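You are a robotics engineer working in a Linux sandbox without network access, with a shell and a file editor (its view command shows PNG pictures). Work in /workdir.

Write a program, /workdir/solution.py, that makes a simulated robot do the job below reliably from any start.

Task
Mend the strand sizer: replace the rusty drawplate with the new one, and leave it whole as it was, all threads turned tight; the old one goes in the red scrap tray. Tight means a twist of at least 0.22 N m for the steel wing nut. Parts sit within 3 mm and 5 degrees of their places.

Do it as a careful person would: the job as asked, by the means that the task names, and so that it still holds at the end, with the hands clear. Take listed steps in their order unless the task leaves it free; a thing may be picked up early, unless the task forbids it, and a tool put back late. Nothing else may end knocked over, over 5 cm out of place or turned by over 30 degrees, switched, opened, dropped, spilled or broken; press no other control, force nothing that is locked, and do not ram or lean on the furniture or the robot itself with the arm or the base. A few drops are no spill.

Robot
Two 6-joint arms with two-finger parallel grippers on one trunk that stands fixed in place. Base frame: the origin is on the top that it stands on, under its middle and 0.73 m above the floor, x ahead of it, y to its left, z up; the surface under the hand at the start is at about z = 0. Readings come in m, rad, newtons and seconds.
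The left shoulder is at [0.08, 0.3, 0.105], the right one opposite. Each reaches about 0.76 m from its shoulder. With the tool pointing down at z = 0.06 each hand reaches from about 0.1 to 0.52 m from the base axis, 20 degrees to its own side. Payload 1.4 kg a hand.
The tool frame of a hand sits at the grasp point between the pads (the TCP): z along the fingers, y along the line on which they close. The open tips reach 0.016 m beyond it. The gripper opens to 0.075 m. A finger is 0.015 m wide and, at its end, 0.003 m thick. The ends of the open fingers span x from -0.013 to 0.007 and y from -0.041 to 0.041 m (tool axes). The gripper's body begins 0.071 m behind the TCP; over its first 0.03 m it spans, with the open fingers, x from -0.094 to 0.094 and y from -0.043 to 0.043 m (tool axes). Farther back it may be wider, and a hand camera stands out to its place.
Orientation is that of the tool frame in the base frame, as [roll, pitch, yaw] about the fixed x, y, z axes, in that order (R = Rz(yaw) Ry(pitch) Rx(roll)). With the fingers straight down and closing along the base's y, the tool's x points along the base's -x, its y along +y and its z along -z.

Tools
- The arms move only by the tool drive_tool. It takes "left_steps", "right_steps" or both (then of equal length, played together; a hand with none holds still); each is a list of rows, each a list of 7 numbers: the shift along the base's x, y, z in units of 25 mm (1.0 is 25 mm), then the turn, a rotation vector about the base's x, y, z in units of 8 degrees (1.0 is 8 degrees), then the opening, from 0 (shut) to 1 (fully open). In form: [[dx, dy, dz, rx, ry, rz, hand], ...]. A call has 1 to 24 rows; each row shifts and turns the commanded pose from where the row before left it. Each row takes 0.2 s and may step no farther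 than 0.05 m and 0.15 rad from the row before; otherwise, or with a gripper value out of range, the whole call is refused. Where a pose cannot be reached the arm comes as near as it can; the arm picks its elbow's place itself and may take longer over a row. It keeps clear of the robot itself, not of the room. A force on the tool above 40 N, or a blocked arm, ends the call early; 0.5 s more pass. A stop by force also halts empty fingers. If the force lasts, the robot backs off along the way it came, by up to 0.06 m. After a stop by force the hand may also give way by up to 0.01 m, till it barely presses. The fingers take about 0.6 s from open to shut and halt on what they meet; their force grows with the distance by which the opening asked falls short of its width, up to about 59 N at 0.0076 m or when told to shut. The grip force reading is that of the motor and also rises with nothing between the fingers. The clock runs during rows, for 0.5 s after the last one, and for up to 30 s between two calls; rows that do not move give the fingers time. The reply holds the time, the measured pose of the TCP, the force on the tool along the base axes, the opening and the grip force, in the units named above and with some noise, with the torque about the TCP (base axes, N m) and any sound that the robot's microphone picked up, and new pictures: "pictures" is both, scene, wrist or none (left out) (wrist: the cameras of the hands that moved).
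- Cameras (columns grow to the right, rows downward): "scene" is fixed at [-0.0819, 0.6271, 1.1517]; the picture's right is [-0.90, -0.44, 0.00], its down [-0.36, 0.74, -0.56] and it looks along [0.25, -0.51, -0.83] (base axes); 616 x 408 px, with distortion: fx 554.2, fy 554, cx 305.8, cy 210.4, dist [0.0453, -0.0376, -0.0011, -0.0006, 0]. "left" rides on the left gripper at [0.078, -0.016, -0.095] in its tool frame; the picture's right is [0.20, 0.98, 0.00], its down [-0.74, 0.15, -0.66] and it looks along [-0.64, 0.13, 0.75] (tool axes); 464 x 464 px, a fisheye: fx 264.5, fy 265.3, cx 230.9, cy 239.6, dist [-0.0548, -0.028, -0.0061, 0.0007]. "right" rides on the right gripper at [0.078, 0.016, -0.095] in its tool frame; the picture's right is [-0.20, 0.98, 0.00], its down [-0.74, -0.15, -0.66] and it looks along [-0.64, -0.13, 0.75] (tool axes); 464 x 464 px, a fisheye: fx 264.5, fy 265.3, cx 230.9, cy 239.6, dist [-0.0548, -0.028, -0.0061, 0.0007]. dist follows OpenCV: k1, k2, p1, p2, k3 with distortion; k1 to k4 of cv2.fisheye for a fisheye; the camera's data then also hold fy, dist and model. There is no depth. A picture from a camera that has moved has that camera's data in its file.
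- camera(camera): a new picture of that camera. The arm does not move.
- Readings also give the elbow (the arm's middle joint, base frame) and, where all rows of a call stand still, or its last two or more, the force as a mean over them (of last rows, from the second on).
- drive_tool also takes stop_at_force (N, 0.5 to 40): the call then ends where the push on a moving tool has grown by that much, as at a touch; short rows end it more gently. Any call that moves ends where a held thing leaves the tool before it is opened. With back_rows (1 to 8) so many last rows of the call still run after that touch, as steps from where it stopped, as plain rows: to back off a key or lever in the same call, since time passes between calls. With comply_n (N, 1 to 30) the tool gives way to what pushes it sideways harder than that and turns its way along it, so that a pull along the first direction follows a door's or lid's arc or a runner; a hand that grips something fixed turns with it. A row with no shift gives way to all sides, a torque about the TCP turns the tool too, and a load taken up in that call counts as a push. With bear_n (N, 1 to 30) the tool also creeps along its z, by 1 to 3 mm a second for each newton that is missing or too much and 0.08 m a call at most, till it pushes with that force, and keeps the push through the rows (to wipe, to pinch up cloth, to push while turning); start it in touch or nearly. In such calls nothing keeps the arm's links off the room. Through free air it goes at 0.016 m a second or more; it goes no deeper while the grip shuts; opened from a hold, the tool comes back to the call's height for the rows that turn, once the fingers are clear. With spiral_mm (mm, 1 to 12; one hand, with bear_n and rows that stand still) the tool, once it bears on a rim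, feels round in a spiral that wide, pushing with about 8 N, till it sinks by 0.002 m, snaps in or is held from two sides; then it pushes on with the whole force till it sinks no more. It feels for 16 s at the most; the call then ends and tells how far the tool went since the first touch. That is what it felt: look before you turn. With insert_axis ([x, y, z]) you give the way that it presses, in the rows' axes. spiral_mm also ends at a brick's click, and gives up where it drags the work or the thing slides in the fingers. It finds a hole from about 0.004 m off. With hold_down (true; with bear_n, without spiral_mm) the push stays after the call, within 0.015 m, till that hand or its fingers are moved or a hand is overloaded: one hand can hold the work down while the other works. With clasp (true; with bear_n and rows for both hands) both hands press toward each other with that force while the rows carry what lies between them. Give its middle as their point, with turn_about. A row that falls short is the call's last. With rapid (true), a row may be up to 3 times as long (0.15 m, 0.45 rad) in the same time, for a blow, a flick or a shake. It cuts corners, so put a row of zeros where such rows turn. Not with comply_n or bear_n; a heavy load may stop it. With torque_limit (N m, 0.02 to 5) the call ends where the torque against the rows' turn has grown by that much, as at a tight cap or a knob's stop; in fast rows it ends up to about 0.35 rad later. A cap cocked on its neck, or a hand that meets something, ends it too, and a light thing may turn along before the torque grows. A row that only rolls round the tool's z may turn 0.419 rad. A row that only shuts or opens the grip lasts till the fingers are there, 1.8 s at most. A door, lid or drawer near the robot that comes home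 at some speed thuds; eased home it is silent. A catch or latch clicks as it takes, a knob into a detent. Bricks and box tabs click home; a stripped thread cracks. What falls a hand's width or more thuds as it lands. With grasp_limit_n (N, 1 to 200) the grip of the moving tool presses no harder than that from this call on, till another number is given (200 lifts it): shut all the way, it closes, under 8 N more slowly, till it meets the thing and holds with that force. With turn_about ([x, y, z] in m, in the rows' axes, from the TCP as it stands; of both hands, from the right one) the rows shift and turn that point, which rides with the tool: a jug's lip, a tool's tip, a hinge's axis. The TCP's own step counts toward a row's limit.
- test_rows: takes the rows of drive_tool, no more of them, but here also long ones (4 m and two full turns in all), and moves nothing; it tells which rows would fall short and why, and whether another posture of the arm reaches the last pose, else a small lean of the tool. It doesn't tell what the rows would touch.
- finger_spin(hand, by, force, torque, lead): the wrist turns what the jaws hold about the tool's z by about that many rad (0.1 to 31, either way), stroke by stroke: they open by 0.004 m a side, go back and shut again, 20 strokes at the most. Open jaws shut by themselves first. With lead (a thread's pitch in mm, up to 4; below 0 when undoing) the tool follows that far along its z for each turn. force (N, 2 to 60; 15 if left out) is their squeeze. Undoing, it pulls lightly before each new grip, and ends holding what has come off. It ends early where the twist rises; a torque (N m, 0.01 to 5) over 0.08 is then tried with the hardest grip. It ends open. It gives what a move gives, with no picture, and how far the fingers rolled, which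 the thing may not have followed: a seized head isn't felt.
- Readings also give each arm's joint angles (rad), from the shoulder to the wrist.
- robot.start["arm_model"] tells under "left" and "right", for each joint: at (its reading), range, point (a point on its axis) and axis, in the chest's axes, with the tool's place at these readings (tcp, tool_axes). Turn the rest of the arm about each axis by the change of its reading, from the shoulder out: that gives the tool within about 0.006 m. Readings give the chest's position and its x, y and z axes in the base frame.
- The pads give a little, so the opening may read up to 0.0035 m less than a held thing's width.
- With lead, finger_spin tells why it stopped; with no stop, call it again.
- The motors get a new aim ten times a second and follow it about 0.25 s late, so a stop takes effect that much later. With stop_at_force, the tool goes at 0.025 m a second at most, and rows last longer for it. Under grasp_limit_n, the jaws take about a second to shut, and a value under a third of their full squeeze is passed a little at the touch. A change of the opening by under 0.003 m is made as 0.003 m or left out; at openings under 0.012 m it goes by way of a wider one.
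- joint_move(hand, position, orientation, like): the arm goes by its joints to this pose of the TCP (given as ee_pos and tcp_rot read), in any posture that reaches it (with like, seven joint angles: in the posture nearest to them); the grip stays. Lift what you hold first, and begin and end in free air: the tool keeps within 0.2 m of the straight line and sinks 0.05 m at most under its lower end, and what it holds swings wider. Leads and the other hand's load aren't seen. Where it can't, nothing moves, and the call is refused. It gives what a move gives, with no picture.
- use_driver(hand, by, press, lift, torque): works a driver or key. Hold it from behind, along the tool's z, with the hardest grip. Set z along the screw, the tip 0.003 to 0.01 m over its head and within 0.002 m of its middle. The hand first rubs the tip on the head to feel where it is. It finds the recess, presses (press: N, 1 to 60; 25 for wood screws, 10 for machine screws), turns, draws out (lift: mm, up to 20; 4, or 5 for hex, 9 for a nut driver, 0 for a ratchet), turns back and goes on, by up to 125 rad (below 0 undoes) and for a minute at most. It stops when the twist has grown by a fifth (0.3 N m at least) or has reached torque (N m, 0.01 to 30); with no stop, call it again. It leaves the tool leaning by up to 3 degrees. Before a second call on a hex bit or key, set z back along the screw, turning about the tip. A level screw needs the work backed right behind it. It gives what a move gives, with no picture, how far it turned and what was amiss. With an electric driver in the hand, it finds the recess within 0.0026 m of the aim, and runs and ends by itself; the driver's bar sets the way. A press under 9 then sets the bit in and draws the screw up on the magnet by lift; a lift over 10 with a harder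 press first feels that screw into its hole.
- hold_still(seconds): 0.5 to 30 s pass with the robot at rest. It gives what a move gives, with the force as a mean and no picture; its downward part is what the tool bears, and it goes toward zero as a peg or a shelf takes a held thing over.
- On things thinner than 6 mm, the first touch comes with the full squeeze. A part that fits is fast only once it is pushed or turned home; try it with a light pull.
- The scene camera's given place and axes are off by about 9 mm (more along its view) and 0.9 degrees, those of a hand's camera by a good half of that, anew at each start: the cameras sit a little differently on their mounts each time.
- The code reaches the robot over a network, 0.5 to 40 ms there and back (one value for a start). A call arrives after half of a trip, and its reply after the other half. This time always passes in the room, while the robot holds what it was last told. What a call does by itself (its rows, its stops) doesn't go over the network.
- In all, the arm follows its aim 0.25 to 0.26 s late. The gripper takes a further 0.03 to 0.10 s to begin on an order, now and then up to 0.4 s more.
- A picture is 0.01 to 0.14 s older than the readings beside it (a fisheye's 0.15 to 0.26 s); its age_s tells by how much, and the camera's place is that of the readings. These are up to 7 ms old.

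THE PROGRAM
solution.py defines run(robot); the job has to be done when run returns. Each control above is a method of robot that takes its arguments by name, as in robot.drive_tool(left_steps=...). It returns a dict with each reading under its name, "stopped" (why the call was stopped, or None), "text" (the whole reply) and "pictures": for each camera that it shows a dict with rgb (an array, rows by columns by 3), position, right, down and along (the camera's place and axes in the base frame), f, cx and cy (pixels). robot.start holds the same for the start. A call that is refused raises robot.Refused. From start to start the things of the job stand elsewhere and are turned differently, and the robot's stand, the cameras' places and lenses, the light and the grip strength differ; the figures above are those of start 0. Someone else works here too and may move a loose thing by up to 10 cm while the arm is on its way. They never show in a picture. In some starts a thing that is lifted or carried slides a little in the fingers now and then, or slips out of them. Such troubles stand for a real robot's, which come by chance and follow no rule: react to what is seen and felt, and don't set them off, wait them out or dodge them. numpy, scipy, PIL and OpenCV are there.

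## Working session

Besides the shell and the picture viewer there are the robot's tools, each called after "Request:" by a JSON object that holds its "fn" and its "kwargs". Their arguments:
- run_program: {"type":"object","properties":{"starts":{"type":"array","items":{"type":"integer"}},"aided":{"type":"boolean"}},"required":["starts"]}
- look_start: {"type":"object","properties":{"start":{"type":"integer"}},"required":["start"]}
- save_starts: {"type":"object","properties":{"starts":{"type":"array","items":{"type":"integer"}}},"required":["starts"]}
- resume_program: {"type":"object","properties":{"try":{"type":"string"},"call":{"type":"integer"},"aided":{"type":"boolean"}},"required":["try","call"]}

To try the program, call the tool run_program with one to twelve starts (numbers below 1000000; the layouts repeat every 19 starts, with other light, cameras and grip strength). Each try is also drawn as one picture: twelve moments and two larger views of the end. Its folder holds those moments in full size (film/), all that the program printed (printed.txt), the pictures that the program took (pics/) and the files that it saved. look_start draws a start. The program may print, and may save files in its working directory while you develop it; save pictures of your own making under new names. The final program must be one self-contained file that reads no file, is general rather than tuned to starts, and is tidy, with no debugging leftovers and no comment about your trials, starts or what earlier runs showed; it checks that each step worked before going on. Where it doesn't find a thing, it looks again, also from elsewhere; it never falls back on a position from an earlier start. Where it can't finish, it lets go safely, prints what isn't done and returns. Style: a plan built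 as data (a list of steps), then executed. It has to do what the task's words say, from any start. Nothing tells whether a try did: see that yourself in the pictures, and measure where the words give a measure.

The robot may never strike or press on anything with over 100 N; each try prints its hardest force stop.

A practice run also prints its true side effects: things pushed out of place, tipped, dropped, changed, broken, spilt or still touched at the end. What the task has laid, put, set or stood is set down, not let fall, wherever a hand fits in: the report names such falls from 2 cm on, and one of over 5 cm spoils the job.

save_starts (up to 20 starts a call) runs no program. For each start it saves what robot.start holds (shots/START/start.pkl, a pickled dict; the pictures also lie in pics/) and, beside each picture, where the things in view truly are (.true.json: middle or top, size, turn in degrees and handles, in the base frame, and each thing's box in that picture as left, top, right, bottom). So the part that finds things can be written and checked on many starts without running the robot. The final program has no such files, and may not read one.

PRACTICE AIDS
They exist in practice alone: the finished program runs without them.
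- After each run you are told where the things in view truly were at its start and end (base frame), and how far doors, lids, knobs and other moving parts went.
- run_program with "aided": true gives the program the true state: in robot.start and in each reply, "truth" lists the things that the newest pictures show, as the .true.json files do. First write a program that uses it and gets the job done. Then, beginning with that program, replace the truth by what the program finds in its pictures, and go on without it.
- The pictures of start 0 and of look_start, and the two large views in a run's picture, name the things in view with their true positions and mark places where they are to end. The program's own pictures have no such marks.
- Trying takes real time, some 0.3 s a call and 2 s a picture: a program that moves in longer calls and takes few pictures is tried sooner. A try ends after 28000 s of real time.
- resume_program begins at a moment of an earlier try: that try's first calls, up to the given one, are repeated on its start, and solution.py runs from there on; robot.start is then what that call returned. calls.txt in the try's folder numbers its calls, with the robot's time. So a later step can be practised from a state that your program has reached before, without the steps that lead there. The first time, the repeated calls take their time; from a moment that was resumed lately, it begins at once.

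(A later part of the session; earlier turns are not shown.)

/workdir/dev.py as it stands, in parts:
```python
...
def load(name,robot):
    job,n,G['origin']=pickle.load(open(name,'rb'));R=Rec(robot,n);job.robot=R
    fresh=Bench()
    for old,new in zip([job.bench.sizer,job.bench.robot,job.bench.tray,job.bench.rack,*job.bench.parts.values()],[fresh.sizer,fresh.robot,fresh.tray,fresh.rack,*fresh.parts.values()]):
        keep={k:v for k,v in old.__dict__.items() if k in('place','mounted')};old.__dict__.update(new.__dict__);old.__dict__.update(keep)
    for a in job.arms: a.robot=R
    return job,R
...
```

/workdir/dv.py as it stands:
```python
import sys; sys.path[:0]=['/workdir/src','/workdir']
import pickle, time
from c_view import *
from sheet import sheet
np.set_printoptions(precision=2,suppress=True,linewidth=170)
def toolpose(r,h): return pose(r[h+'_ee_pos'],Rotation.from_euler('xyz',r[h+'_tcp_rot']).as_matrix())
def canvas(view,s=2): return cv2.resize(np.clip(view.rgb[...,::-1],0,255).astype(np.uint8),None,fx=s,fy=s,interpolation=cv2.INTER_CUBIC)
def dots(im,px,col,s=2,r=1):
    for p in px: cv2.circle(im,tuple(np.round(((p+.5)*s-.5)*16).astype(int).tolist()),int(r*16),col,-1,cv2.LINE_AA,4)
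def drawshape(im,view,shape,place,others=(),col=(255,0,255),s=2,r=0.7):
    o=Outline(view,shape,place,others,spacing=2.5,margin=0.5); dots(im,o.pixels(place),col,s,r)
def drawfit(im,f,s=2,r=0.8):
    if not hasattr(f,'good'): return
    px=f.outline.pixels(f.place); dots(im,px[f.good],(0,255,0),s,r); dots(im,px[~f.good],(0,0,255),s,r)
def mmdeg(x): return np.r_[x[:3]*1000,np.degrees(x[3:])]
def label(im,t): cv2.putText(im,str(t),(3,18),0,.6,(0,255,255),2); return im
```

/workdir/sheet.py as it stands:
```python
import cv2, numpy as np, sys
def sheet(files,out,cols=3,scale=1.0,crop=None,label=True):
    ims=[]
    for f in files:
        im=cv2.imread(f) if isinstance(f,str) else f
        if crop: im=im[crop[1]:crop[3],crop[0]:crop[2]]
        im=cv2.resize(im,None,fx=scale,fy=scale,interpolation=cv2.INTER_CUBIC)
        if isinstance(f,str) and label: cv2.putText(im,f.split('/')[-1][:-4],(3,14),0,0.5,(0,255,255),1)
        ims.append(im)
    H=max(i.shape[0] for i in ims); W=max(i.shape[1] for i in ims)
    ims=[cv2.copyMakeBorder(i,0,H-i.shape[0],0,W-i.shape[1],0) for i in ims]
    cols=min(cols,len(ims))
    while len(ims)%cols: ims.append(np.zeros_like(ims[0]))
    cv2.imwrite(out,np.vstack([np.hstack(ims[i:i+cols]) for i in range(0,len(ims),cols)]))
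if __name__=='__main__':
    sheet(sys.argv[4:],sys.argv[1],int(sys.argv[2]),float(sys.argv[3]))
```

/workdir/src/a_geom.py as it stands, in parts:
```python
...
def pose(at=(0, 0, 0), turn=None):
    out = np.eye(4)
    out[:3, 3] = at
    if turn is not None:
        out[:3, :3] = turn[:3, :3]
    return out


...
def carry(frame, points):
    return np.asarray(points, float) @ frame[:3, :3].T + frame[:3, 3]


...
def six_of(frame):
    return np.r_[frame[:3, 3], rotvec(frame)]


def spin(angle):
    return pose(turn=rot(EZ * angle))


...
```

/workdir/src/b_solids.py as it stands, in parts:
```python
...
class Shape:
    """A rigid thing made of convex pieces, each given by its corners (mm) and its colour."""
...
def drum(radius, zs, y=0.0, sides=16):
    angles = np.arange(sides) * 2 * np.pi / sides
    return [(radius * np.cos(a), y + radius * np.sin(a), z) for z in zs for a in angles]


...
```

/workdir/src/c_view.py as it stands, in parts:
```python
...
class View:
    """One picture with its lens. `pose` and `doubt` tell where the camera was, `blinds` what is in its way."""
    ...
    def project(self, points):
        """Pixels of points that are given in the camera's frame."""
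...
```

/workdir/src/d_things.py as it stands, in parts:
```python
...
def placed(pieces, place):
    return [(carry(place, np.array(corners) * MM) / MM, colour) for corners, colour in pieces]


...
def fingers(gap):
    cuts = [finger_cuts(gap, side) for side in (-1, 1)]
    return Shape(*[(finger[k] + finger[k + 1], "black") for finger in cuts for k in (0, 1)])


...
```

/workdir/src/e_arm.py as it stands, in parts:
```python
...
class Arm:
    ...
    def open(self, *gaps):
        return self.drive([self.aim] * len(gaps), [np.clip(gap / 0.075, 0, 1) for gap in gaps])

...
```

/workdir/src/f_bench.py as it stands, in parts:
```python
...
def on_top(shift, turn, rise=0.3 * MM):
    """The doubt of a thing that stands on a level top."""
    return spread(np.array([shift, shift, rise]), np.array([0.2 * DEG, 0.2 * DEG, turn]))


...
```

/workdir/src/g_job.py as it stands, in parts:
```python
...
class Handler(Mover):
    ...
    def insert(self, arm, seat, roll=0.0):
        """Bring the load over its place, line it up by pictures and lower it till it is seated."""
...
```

Request:
{"fn": "run_program", "kwargs": {"starts": [3], "aided": false}}

```text
start 3: the program ran to its end; ended at 149 s after 93 calls; force stops 0; side effects: none; picture: runs/017_start3/film.png
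truly, at the start (base frame, m): new drawplate middle [0.23, -0.29, 0.034], turned -90.0 degrees; green clamp bar middle [0.23, -0.04, 0.088], turned -90.0 degrees; brass collar middle [0.23, 0.034, 0.103], turned -90.0 degrees; brass collar middle [0.23, -0.114, 0.103], turned -90.0 degrees; steel wing nut middle [0.23, 0.034, 0.122], turned -90.0 degrees; steel wing nut middle [0.23, -0.114, 0.122], turned -90.0 degrees; rusty drawplate middle [0.23, -0.04, 0.052], turned -90.0 degrees; sizer scrap top [0.25, 0.22, 0.004], turned -90.0 degrees; red scrap tray middle [0.25, 0.22, 0.015], turned -90.0 degrees; leaflet middle [0.49, -0.01, 0.133], turned -89.0 degrees; narrow key stave middle [0.335, 0.72, 0.073], turned 180.0 degrees
truly, at the end (base frame, m): new drawplate middle [0.23, -0.29, 0.034], turned -90.0 degrees; green clamp bar middle [0.23, -0.04, 0.088], turned -90.0 degrees; brass collar middle [0.23, 0.034, 0.103], turned -90.0 degrees; brass collar middle [0.23, -0.114, 0.103], turned -90.0 degrees; steel wing nut middle [0.23, 0.034, 0.122], turned -90.0 degrees; steel wing nut middle [0.332, -0.109, 0.012], turned -132.0 degrees; rusty drawplate middle [0.23, -0.04, 0.052], turned -90.0 degrees; sizer scrap top [0.25, 0.22, 0.004], turned -90.0 degrees; leaflet middle [0.49, -0.01, 0.133], turned -89.0 degrees; red scrap tray middle [0.25, 0.22, 0.015], turned -90.0 degrees; narrow key stave middle [0.335, 0.72, 0.073], turned 180.0 degrees
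   checkpoint 1 at call 17
   checkpoint 2 at call 93
```

```bash
cd /workdir && cat runs/017_start3/out.txt | cut -c1-220; ls runs/017_start3
```

```text
== 0 survey None call 0 t=0 real 0
  go #2 t=3.5 tool [ 258.19 -333.73  164.67] roll -0 lag [ 1.   1.  -0.3] F [-0.3  0.6 -0.3] Tz 0.01 gap 74.9
  go #4 t=6.2 tool [257.31 334.93 164.29] roll 0 lag [ 0.1  0.2 -0.7] F [ 0.3 -0.2  0.9] Tz 0.00 gap 74.9
  go #6 t=9.7 tool [  19.69 -297.    165.33] roll 110 lag [ 0.8 -0.1  0.3] F [-0.4  0.3 -0.5] Tz 0.00 gap 74.9
  look 7 right tool [  25.9  -301.34  167.01] located True jump [ 6.21 -4.33  1.68  0.11 -0.73 -4.44]
  find #7 t=9.7 plate rack True [   0.83 -250.5    -0.75    0.      0.      0.25]
  find #7 t=9.7 scrap tray False 
  go #8 t=13.2 tool [  24.87 -291.88  165.32] roll 65 lag [-0.1 -0.   0.3] F [-0.2  0.3 -0.2] Tz -0.02 gap 74.9
  look 9 right tool [  24.89 -291.86  165.31] located False jump [ 0.02  0.01 -0.01 -0.   -0.01  0.02]
  find #9 t=13.2 scrap tray False 
  go #10 t=14.9 tool [  24.95 -291.54  164.41] roll 20 lag [ 0.   0.3 -0.6] F [-1.9   0.29 -1.  ] Tz 0.01 gap 74.9
  look 11 right tool [  24.95 -291.56  164.41] located False jump [ 0.   -0.01 -0.01 -0.   -0.    0.01]
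  find #11 t=14.9 scrap tray False 
  go #12 t=17.7 tool [ 16.65 373.35 164.74] roll -110 lag [ 0.8  0.9 -0.3] F [ 0.6 -0.6  0.3] Tz 0.00 gap 74.9
  look 13 left tool [ 16.65 373.35 164.74] located False jump [0. 0. 0. 0. 0. 0.]
  find #13 t=17.7 scrap tray True [  7.76 250.67  -4.19   0.     0.    -2.96]
  go #14 t=19.6 tool [ 14.37 372.47 165.32] roll -65 lag [-1.5  0.   0.3] F [-0.1 -0.6 -0.6] Tz -0.05 gap 74.9
  look 15 left tool [ 14.37 372.47 165.32] located False jump [0. 0. 0. 0. 0. 0.]
  go #16 t=20.9 tool [ 14.84 372.74 165.51] roll -20 lag [-1.   0.3  0.5] F [-1.3   0.29 -1.4 ] Tz -0.01 gap 74.9
  look 17 left tool [ 14.84 372.74 165.51] located False jump [0. 0. 0. 0. 0. 0.]
== 1 unscrew right wing nut call 17 t=20.9 real 62
  go #19 t=24.5 tool [ -0.93 -73.31 158.12] roll -0 lag [-0.9  0.6 -0.1] F [1.19 1.51 0.4 ] Tz 0.00 gap 74.9
  look 20 right tool [ -6.79 -73.63 157.8 ] located True jump [-5.87 -0.31 -0.32 -1.96 -0.23  1.72]
  follow_nut #20 t=24.5 right wing nut True [  0.   -74.   110.16   0.     0.    89.64]
  look 23 right tool [  0.7  -74.42 159.23] located True jump [ 0.76 -0.51  0.23  0.01 -0.29  0.04]
  look 25 right tool [ -0.39 -74.4  131.21] located True jump [-0.29 -0.39  0.05 -0.09  0.    0.03]
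  follow_nut #25 t=30.7 right wing nut True [  0.   -74.   109.7    0.     0.    90.24]
  settle #26 t=31.9 miss 0.3 tool [ -0.17 -74.02 129.09] roll 41 lag [-0.4 -0.2 -0.3] F [0.29 1.5  0.2 ] Tz -0.04 gap 64.0
  grip #27 t=33.6 tool [ -0.78 -73.64 128.89] roll 41 lag [-1.   0.2 -0.5] F [ 1.21 -1.49 -0.7 ] Tz 0.01 gap 17.8
  roll #28 t=34.7 None z 109.9 tool [ -0.36 -74.52 129.  ] roll 90 lag [-0.4 -0.6 -0.6] F [ 2.6   0.21 -0.6 ] Tz -0.05 gap 17.8
  roll #30 t=38.6 None z 109.9 tool [  0.03 -73.78 129.23] roll -90 lag [ 0.1  0.2 -0.2] F [1.3  0.51 0.7 ] Tz 0.04 gap 64.0
  grip #31 t=39.9 tool [  0.42 -73.37 129.11] roll -90 lag [ 0.5  0.6 -0.3] F [-0.4  0.1  0.8] Tz 0.02 gap 17.8
  roll #32 t=42.4 None z 110.5 tool [ -0.14 -75.2  130.1 ] roll 90 lag [-0.1 -1.2  0.1] F [ 0.21 -1.3  -0.3 ] Tz -0.07 gap 17.8
  roll #34 t=46.4 None z 110.5 tool [ -0.08 -74.5  130.47] roll -90 lag [-0.1 -0.5  0.5] F [0.8 0.7 0.8] Tz 0.06 gap 63.7
  grip #35 t=47.5 tool [  0.41 -73.18 130.36] roll -90 lag [0.4 0.8 0.4] F [-0.3 -0.1 -1. ] Tz 0.00 gap 17.8
  roll #36 t=50.0 None z 111.1 tool [ -0.05 -74.82 131.05] roll 90 lag [-0.1 -0.9  0.4] F [-1.  -1.   3.2] Tz -0.01 gap 17.8
  roll #38 t=53.7 None z 111.1 tool [  0.72 -73.22 130.14] roll -90 lag [ 0.7  0.7 -0.5] F [-0.3  0.7 -0.2] Tz 0.03 gap 63.7
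  grip #39 t=55.2 tool [  0.44 -72.94 130.02] roll -90 lag [ 0.4  1.  -0.6] F [-1.   0.3  0.5] Tz 0.02 gap 17.8
  roll #40 t=57.8 None z 111.7 tool [  0.42 -74.77 130.74] roll 90 lag [ 0.4 -0.8 -0.5] F [1.59 1.21 1.4 ] Tz -0.08 gap 17.8
  roll #42 t=61.4 None z 111.7 tool [  0.64 -73.88 131.06] roll -90 lag [ 0.6  0.1 -0.2] F [-0.6 -0.3 -0.8] Tz 0.01 gap 63.7
  grip #43 t=62.9 tool [  0.83 -73.37 131.05] roll -90 lag [ 0.8  0.6 -0.2] F [ 0.1 -0.1 -0.3] Tz 0.03 gap 17.8
  roll #44 t=65.5 None z 112.4 tool [ -0.07 -74.84 131.92] roll 90 lag [-0.1 -0.9  0. ] F [0.9 0.8 1.9] Tz -0.04 gap 17.5
  roll #46 t=69.5 None z 112.4 tool [  0.74 -73.63 132.07] roll -90 lag [0.8 0.3 0.2] F [1.39 1.61 0.1 ] Tz 0.04 gap 63.7
  grip #47 t=71.0 tool [  0.64 -73.14 132.15] roll -90 lag [0.7 0.8 0.3] F [1.5  0.21 0.  ] Tz 0.01 gap 17.5
  roll #48 t=73.6 None z 113.0 tool [  0.31 -74.79 132.52] roll 90 lag [ 0.3 -0.8  0. ] F [0.6 0.1 4.3] Tz -0.03 gap 17.2
  roll #50 t=77.0 None z 113.0 tool [  0.07 -74.03 132.41] roll -90 lag [ 0.1 -0.  -0.1] F [0.5 0.9 0.1] Tz -0.03 gap 64.4
  grip #51 t=78.5 tool [  0.45 -73.11 132.39] roll -90 lag [ 0.5  0.9 -0.1] F [-0.4  1.1  0.5] Tz 0.01 gap 17.2
  roll #52 t=81.1 None z 113.6 tool [ -0.01 -74.54 133.11] roll 89 lag [ 0.  -0.6 -0.1] F [-1.19 -1.51  0.7 ] Tz -0.02 gap 17.2
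  roll #54 t=84.7 None z 113.6 tool [  0.46 -73.67 133.13] roll -90 lag [0.5 0.3 0. ] F [0.5 0.3 0.9] Tz -0.01 gap 64.4
  grip #55 t=86.0 tool [  0.45 -73.08 133.01] roll -90 lag [ 0.5  0.9 -0.1] F [ 0.5 -0.3  0.6] Tz 0.03 gap 17.2
  roll #56 t=88.7 None z 114.2 tool [ -0.21 -74.51 133.7 ] roll 89 lag [-0.2 -0.6 -0.1] F [ 0.61 -1.8   0.5 ] Tz -0.05 gap 17.2
  roll #58 t=92.5 None z 114.2 tool [  0.67 -74.63 134.16] roll -90 lag [ 0.7 -0.7  0.4] F [ 0.4  0.7 -0.1] Tz 0.02 gap 64.0
  grip #59 t=94.0 tool [  0.96 -73.33 133.93] roll -90 lag [1.  0.6 0.2] F [ 0.4  0.9 -0.8] Tz -0.04 gap 17.2
  roll #60 t=96.7 None z 114.9 tool [ -0.22 -74.69 134.51] roll 90 lag [-0.2 -0.7  0.1] F [-0.9  0.4  1.5] Tz -0.05 gap 17.2
  roll #62 t=100.5 None z 114.9 tool [  0.17 -74.02 134.87] roll -90 lag [ 0.2 -0.   0.5] F [ 1.6  -0.19  0.8 ] Tz 0.01 gap 63.7
  grip #63 t=102.0 tool [  0.85 -73.3  134.95] roll -90 lag [0.9 0.7 0.6] F [-0.89 -1.8   0.4 ] Tz -0.03 gap 17.2
  roll #64 t=104.5 None z 115.5 tool [ -0.62 -74.38 135.55] roll 89 lag [-0.6 -0.4  0.6] F [1.1 0.6 4.3] Tz -0.05 gap 17.2
  roll #66 t=108.3 None z 115.5 tool [  0.96 -72.78 135.9 ] roll -90 lag [1.  1.2 0.9] F [1. 1. 0.] Tz 0.02 gap 64.0
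  grip #67 t=109.7 tool [  0.96 -73.27 135.09] roll -90 lag [1.  0.7 0.1] F [-1.  -0.3 -0.1] Tz -0.02 gap 17.2
  roll #68 t=112.2 None z 116.1 tool [ -0.54 -74.45 135.66] roll 89 lag [-0.5 -0.5  0.1] F [ 0.41 -3.1   0.7 ] Tz -0.01 gap 17.2
  comes_off #70 t=114.0 False tool [ -0.21 -74.53 135.79] roll 90 lag [-0.2 -0.6  0.2] F [0.59 1.5  3.4 ] Tz -0.05 gap 17.2
  roll #72 t=118.2 None z 116.1 tool [  0.07 -73.65 135.61] roll -90 lag [0.1 0.3 0. ] F [ 1.6  -0.19  0.1 ] Tz -0.04 gap 64.0
  grip #73 t=119.6 tool [  0.66 -72.95 135.29] roll -90 lag [ 0.7  1.  -0.3] F [-0.3  0.1  1.5] Tz 0.01 gap 17.2
  roll #74 t=122.2 None z 116.7 tool [ -0.15 -74.43 135.82] roll 90 lag [-0.1 -0.4 -0.3] F [-0.11  2.5   2.7 ] Tz -0.02 gap 17.2
  comes_off #76 t=124.0 False tool [ -0.53 -74.23 135.85] roll 90 lag [-0.5 -0.2 -0.3] F [1.39 1.61 2.7 ] Tz -0.02 gap 17.2
  roll #78 t=127.4 None z 116.7 tool [  0.29 -73.53 135.75] roll -90 lag [ 0.3  0.5 -0.5] F [ 0.1  0.4 -0.8] Tz 0.03 gap 63.7
  grip #79 t=128.9 tool [  0.47 -72.82 136.  ] roll -90 lag [ 0.5  1.2 -0.2] F [1.7  0.11 2.1 ] Tz -0.03 gap 17.2
  roll #80 t=131.5 None z 117.4 tool [  0.53 -74.38 136.35] roll 90 lag [ 0.6 -0.4 -0.5] F [0.89 1.7  1.7 ] Tz 0.01 gap 17.2
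  comes_off #81 t=132.4 True tool [ -0.06 -73.76 143.13] roll 90 lag [ 0.   0.2 -0.7] F [-0.2 -0.9 -1.2] Tz 0.00 gap 17.2
  look 83 right tool [ -0.37 -73.5  164.89] located True jump [-0.11  0.33 -0.51 -0.06  0.07 -0.17]
       felt False held [ 0.28  0.25 19.77] change [0. 0. 0. 0. 0. 0.] at [ -0.34 -73.74 145.11   0.13   0.08 133.58]
  choose #83 t=133.8 clamp bar right [ 0.   0.  19.5] lean 0 yaw 90
  parking #83 t=133.8 clamp bar [-110.   -0.    0.    0.    0.    0.]
  parking #83 t=133.8 right wing nut [100. -70.   0.   0.   0.  60.]
  go #85 t=141.3 tool [ 99.38 -69.24  40.66] roll 30 lag [-0.8  0.7  0.9] F [-0.79 -1.2  -0.9 ] Tz 0.00 gap 17.2
  look 86 right tool [ 99.2  -74.18  39.45] located True jump [-0.17 -4.93 -1.21 -0.22  0.15  0.35]
       felt False held [ 0.28  0.25 19.77] change [0. 0. 0. 0. 0. 0.] at [ 98.92 -74.34  19.68   0.05   0.26  60.54]
  settle #87 t=143.6 miss 1.1 tool [100.63 -70.84  34.74] roll 30 lag [-0.4 -0.3  0.8] F [-1.5  -1.11 -0.3 ] Tz 0.00 gap 17.2
   ! 89 ["stopped in row 7 (right hand): the force on the tool changed by as much as was asked; the commanded pose now lies on the row's line, as far along as the tool got"]
  lower #89 t=146.3 above -1.3 tool [100.56 -69.41  18.46] roll 30 lag [0. 0. 0.] F [-1.39 -1.81  0.6 ] Tz 0.01 gap 17.2
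  look 93 right tool [101.96 -71.54  44.14] located True jump [ 0.99 -0.16 -1.97 -0.04 -0.12  0.13]
  follow #93 t=149.3 right wing nut False [100.35 -69.53  -1.31   0.     0.    59.65]
real 426.7002902030945 cpu 19.448812605
calls.txt
ck1.pkl
ck2.pkl
end.pkl
film
film.png
log.pkl
out.txt
pics
printed.txt
solution.py
v0005.jpg
v0007.jpg
v0009.jpg
v0011.jpg
v0013.jpg
v0015.jpg
v0017.jpg
v0020.jpg
v0023.jpg
v0025.jpg
v0083.jpg
v0086.jpg
v0093.jpg
views
```

```bash
cd /workdir && d=runs/017_start3 && python3 sheet.py tmp/a.png 3 0.62 $d/v0007.jpg $d/v0009.jpg $d/v0013.jpg $d/v0015.jpg $d/v0020.jpg $d/v0025.jpg $d/v0083.jpg $d/v0086.jpg $d/v0093.jpg
```

```text
(no output)
```

View /workdir/tmp/a.png

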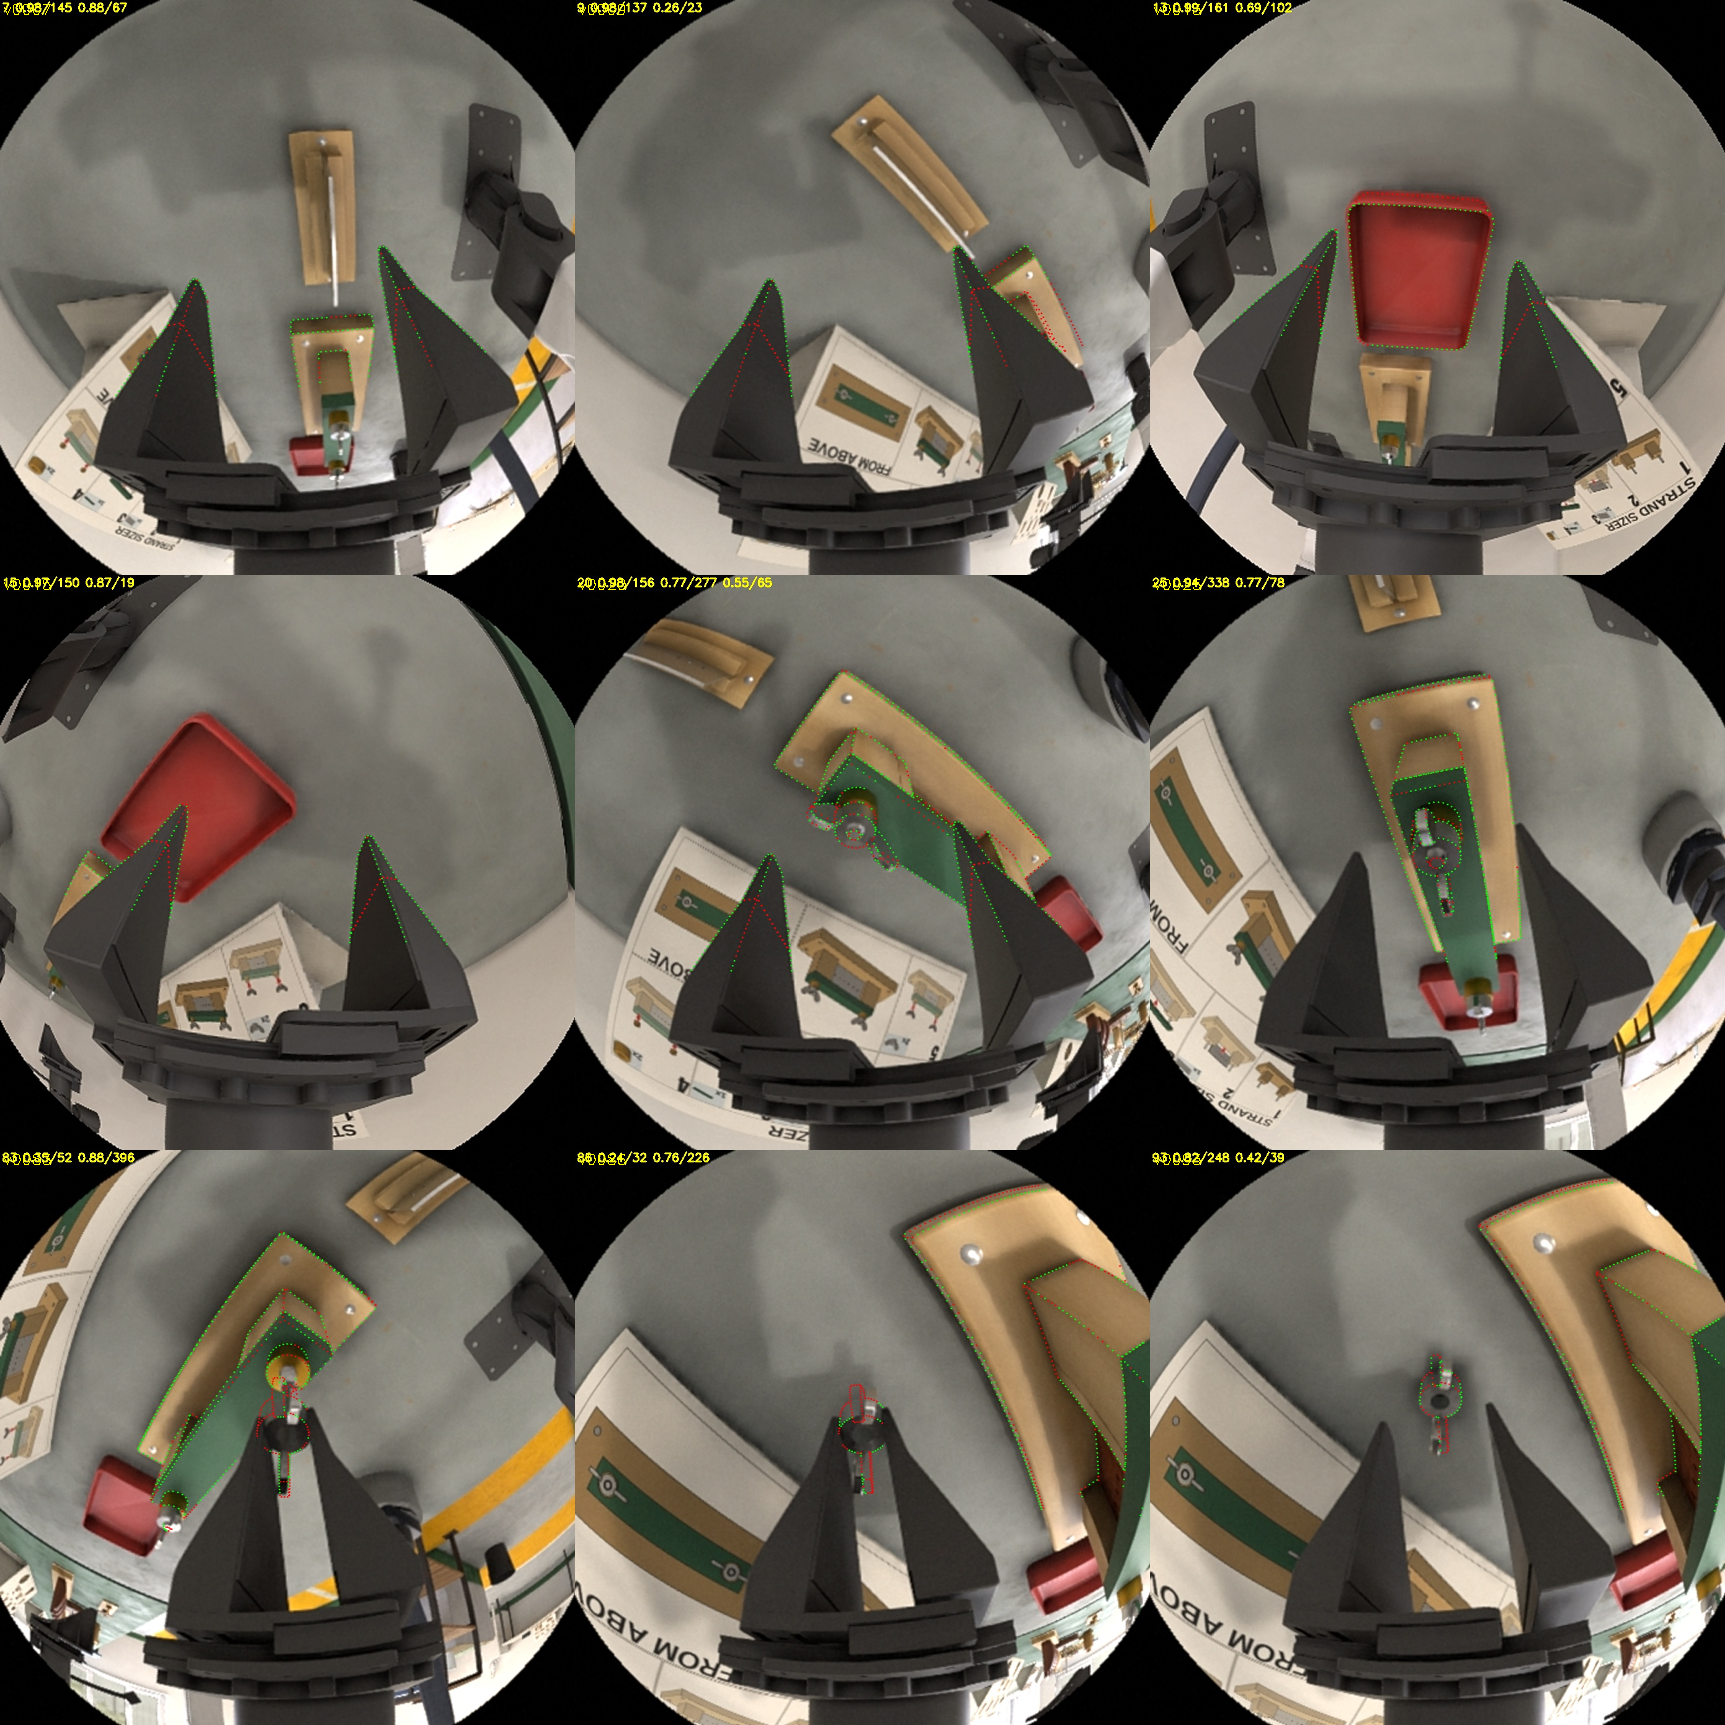

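```bash
cd /workdir && cat > tmp/z.py <<'E'
import sys; sys.path.insert(0,'/workdir')
from dv import *
from f_bench import *
def vload(p):
    d=pickle.load(open(p,'rb'));v=View(d['shot']);v.pose,v.doubt=d['pose'],d['doubt'];v.blinds=[(fingers(d['gap']),d['hand']),(PALM,d['hand'])];v.d=d;return v
def crop(im,c,r,s): 
    c=np.round(np.array(c)*s).astype(int)+r*s;return np.ascontiguousarray(cv2.copyMakeBorder(im,*[r*s]*4,0)[c[1]-r*s:c[1]+r*s,c[0]-r*s:c[0]+r*s])
if __name__=='__main__':
    ims=[]
    for n in (20,23,25,83,86,93):
        v=vload(f'runs/017_start3/views/{n:04d}.pkl');d=v.d
        P=d['hand']@d['held'] if d['load'] else inv(v.pose)@d['places']['right wing nut']
        ims.append(crop(canvas(v,5),v.project(carry(P,[0,0,.012])),58,5))
    sheet(ims,'tmp/a.png',3)
E
python3 tmp/z.py
```

```text
(no output)
```

View /workdir/tmp/a.png

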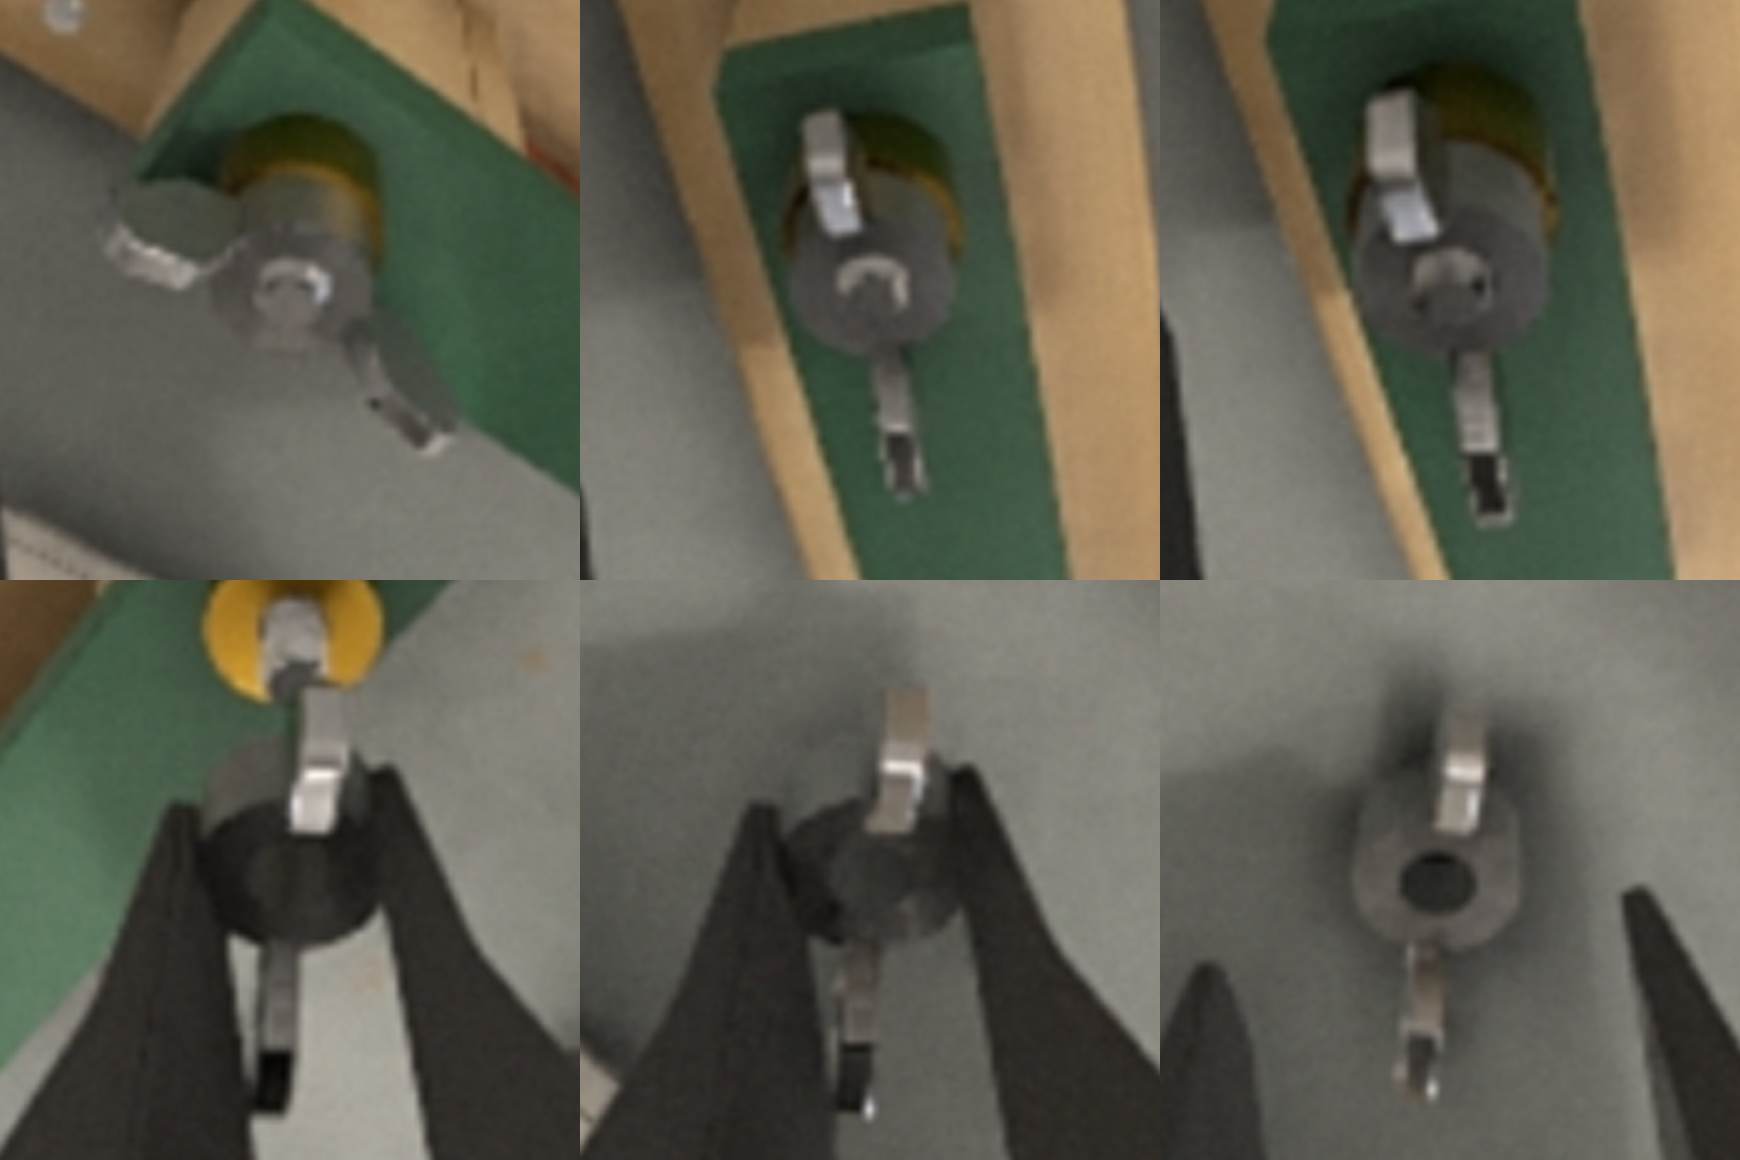

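```bash
cd /workdir && cat > tmp/t3.py <<'E'
import sys; sys.path[:0]=['/workdir','/workdir/tmp']
from z import *
S=Shape(*NUT,(drum(4.4,(11,12.1)),'black'));S0=Shape(*NUT)
ims=[]
for n in (20,23,25,83,86,93):
    v=vload(f'runs/017_start3/views/{n:04d}.pkl');d=v.d
    P=d['hand']@d['held'] if d['load'] else inv(v.pose)@d['places']['right wing nut']
    sh=S if n==93 else S0
    oth=v.blinds+([(Shape(*FRAME,*STUDS,*placed(BAR,pose((0,0,.08))),*placed(COLLAR,pose((0,-.074,.096)))),inv(v.pose))] if not d['load'] else [])
    fs=[Fit(v,sh,P@spin(a*DEG),on_top(1*MM,5*DEG,1*MM),oth,reaches=(4,3,2,1.5),spacing=2.5) for a in range(-30,31,10)]
    print(n,[(round(f.match,2),f.count,round(float(f.good.mean()),2)) for f in fs]);f=max(fs,key=lambda f:f.count)
    print(mmdeg(six_of(inv(P)@f.place)))
    im=canvas(v,5);drawfit(im,f,5,1.5)
    ims.append(crop(im,v.project(carry(P,[0,0,.012])),58,5))
sheet(ims,'tmp/a.png',3)
E
python3 tmp/t3.py | sed 's/np.float64//g'
```

```text
20 [((0.14), 31, 0.2), ((0.13), 28, 0.19), ((0.16), 32, 0.22), ((0.19), 33, 0.23), ((0.2), 33, 0.23), ((0.16), 31, 0.23), ((0.18), 39, 0.28)]
[ 0.23 -0.08  0.04 -0.    0.   29.08]
23 [((0.37), 39, 0.27), ((0.35), 46, 0.32), ((0.59), 78, 0.54), ((0.76), 101, 0.7), ((0.46), 60, 0.42), ((0.42), 58, 0.39), ((0.35), 55, 0.36)]
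[-0.1  -0.13 -0.11  0.    0.   -0.58]
25 [((0.38), 50, 0.32), ((0.38), 52, 0.33), ((0.39), 62, 0.39), ((0.76), 115, 0.74), ((0.4), 66, 0.42), ((0.36), 53, 0.33), ((0.31), 49, 0.28)]
[-0.15  0.01 -0.13 -0.01  0.01  0.27]
83 [((0.27), 36, 0.34), ((0.34), 44, 0.37), ((0.56), 83, 0.62), ((0.24), 40, 0.29), ((0.18), 26, 0.2), ((0.18), 22, 0.18), ((0.13), 27, 0.22)]
[  0.43   0.05   0.18  -0.01   0.01 -12.  ]
86 [((0.19), 29, 0.26), ((0.26), 41, 0.36), ((0.45), 77, 0.56), ((0.2), 38, 0.27), ((0.15), 21, 0.16), ((0.2), 24, 0.2), ((0.13), 27, 0.22)]
[  0.41   0.15   0.33  -0.01   0.   -12.22]
93 [((0.23), 35, 0.21), ((0.35), 53, 0.32), ((0.76), 107, 0.66), ((0.3), 53, 0.33), ((0.23), 39, 0.24), ((0.12), 31, 0.19), ((0.14), 22, 0.13)]
[  0.68  -1.44   0.58   0.01   0.01 -10.88]
```

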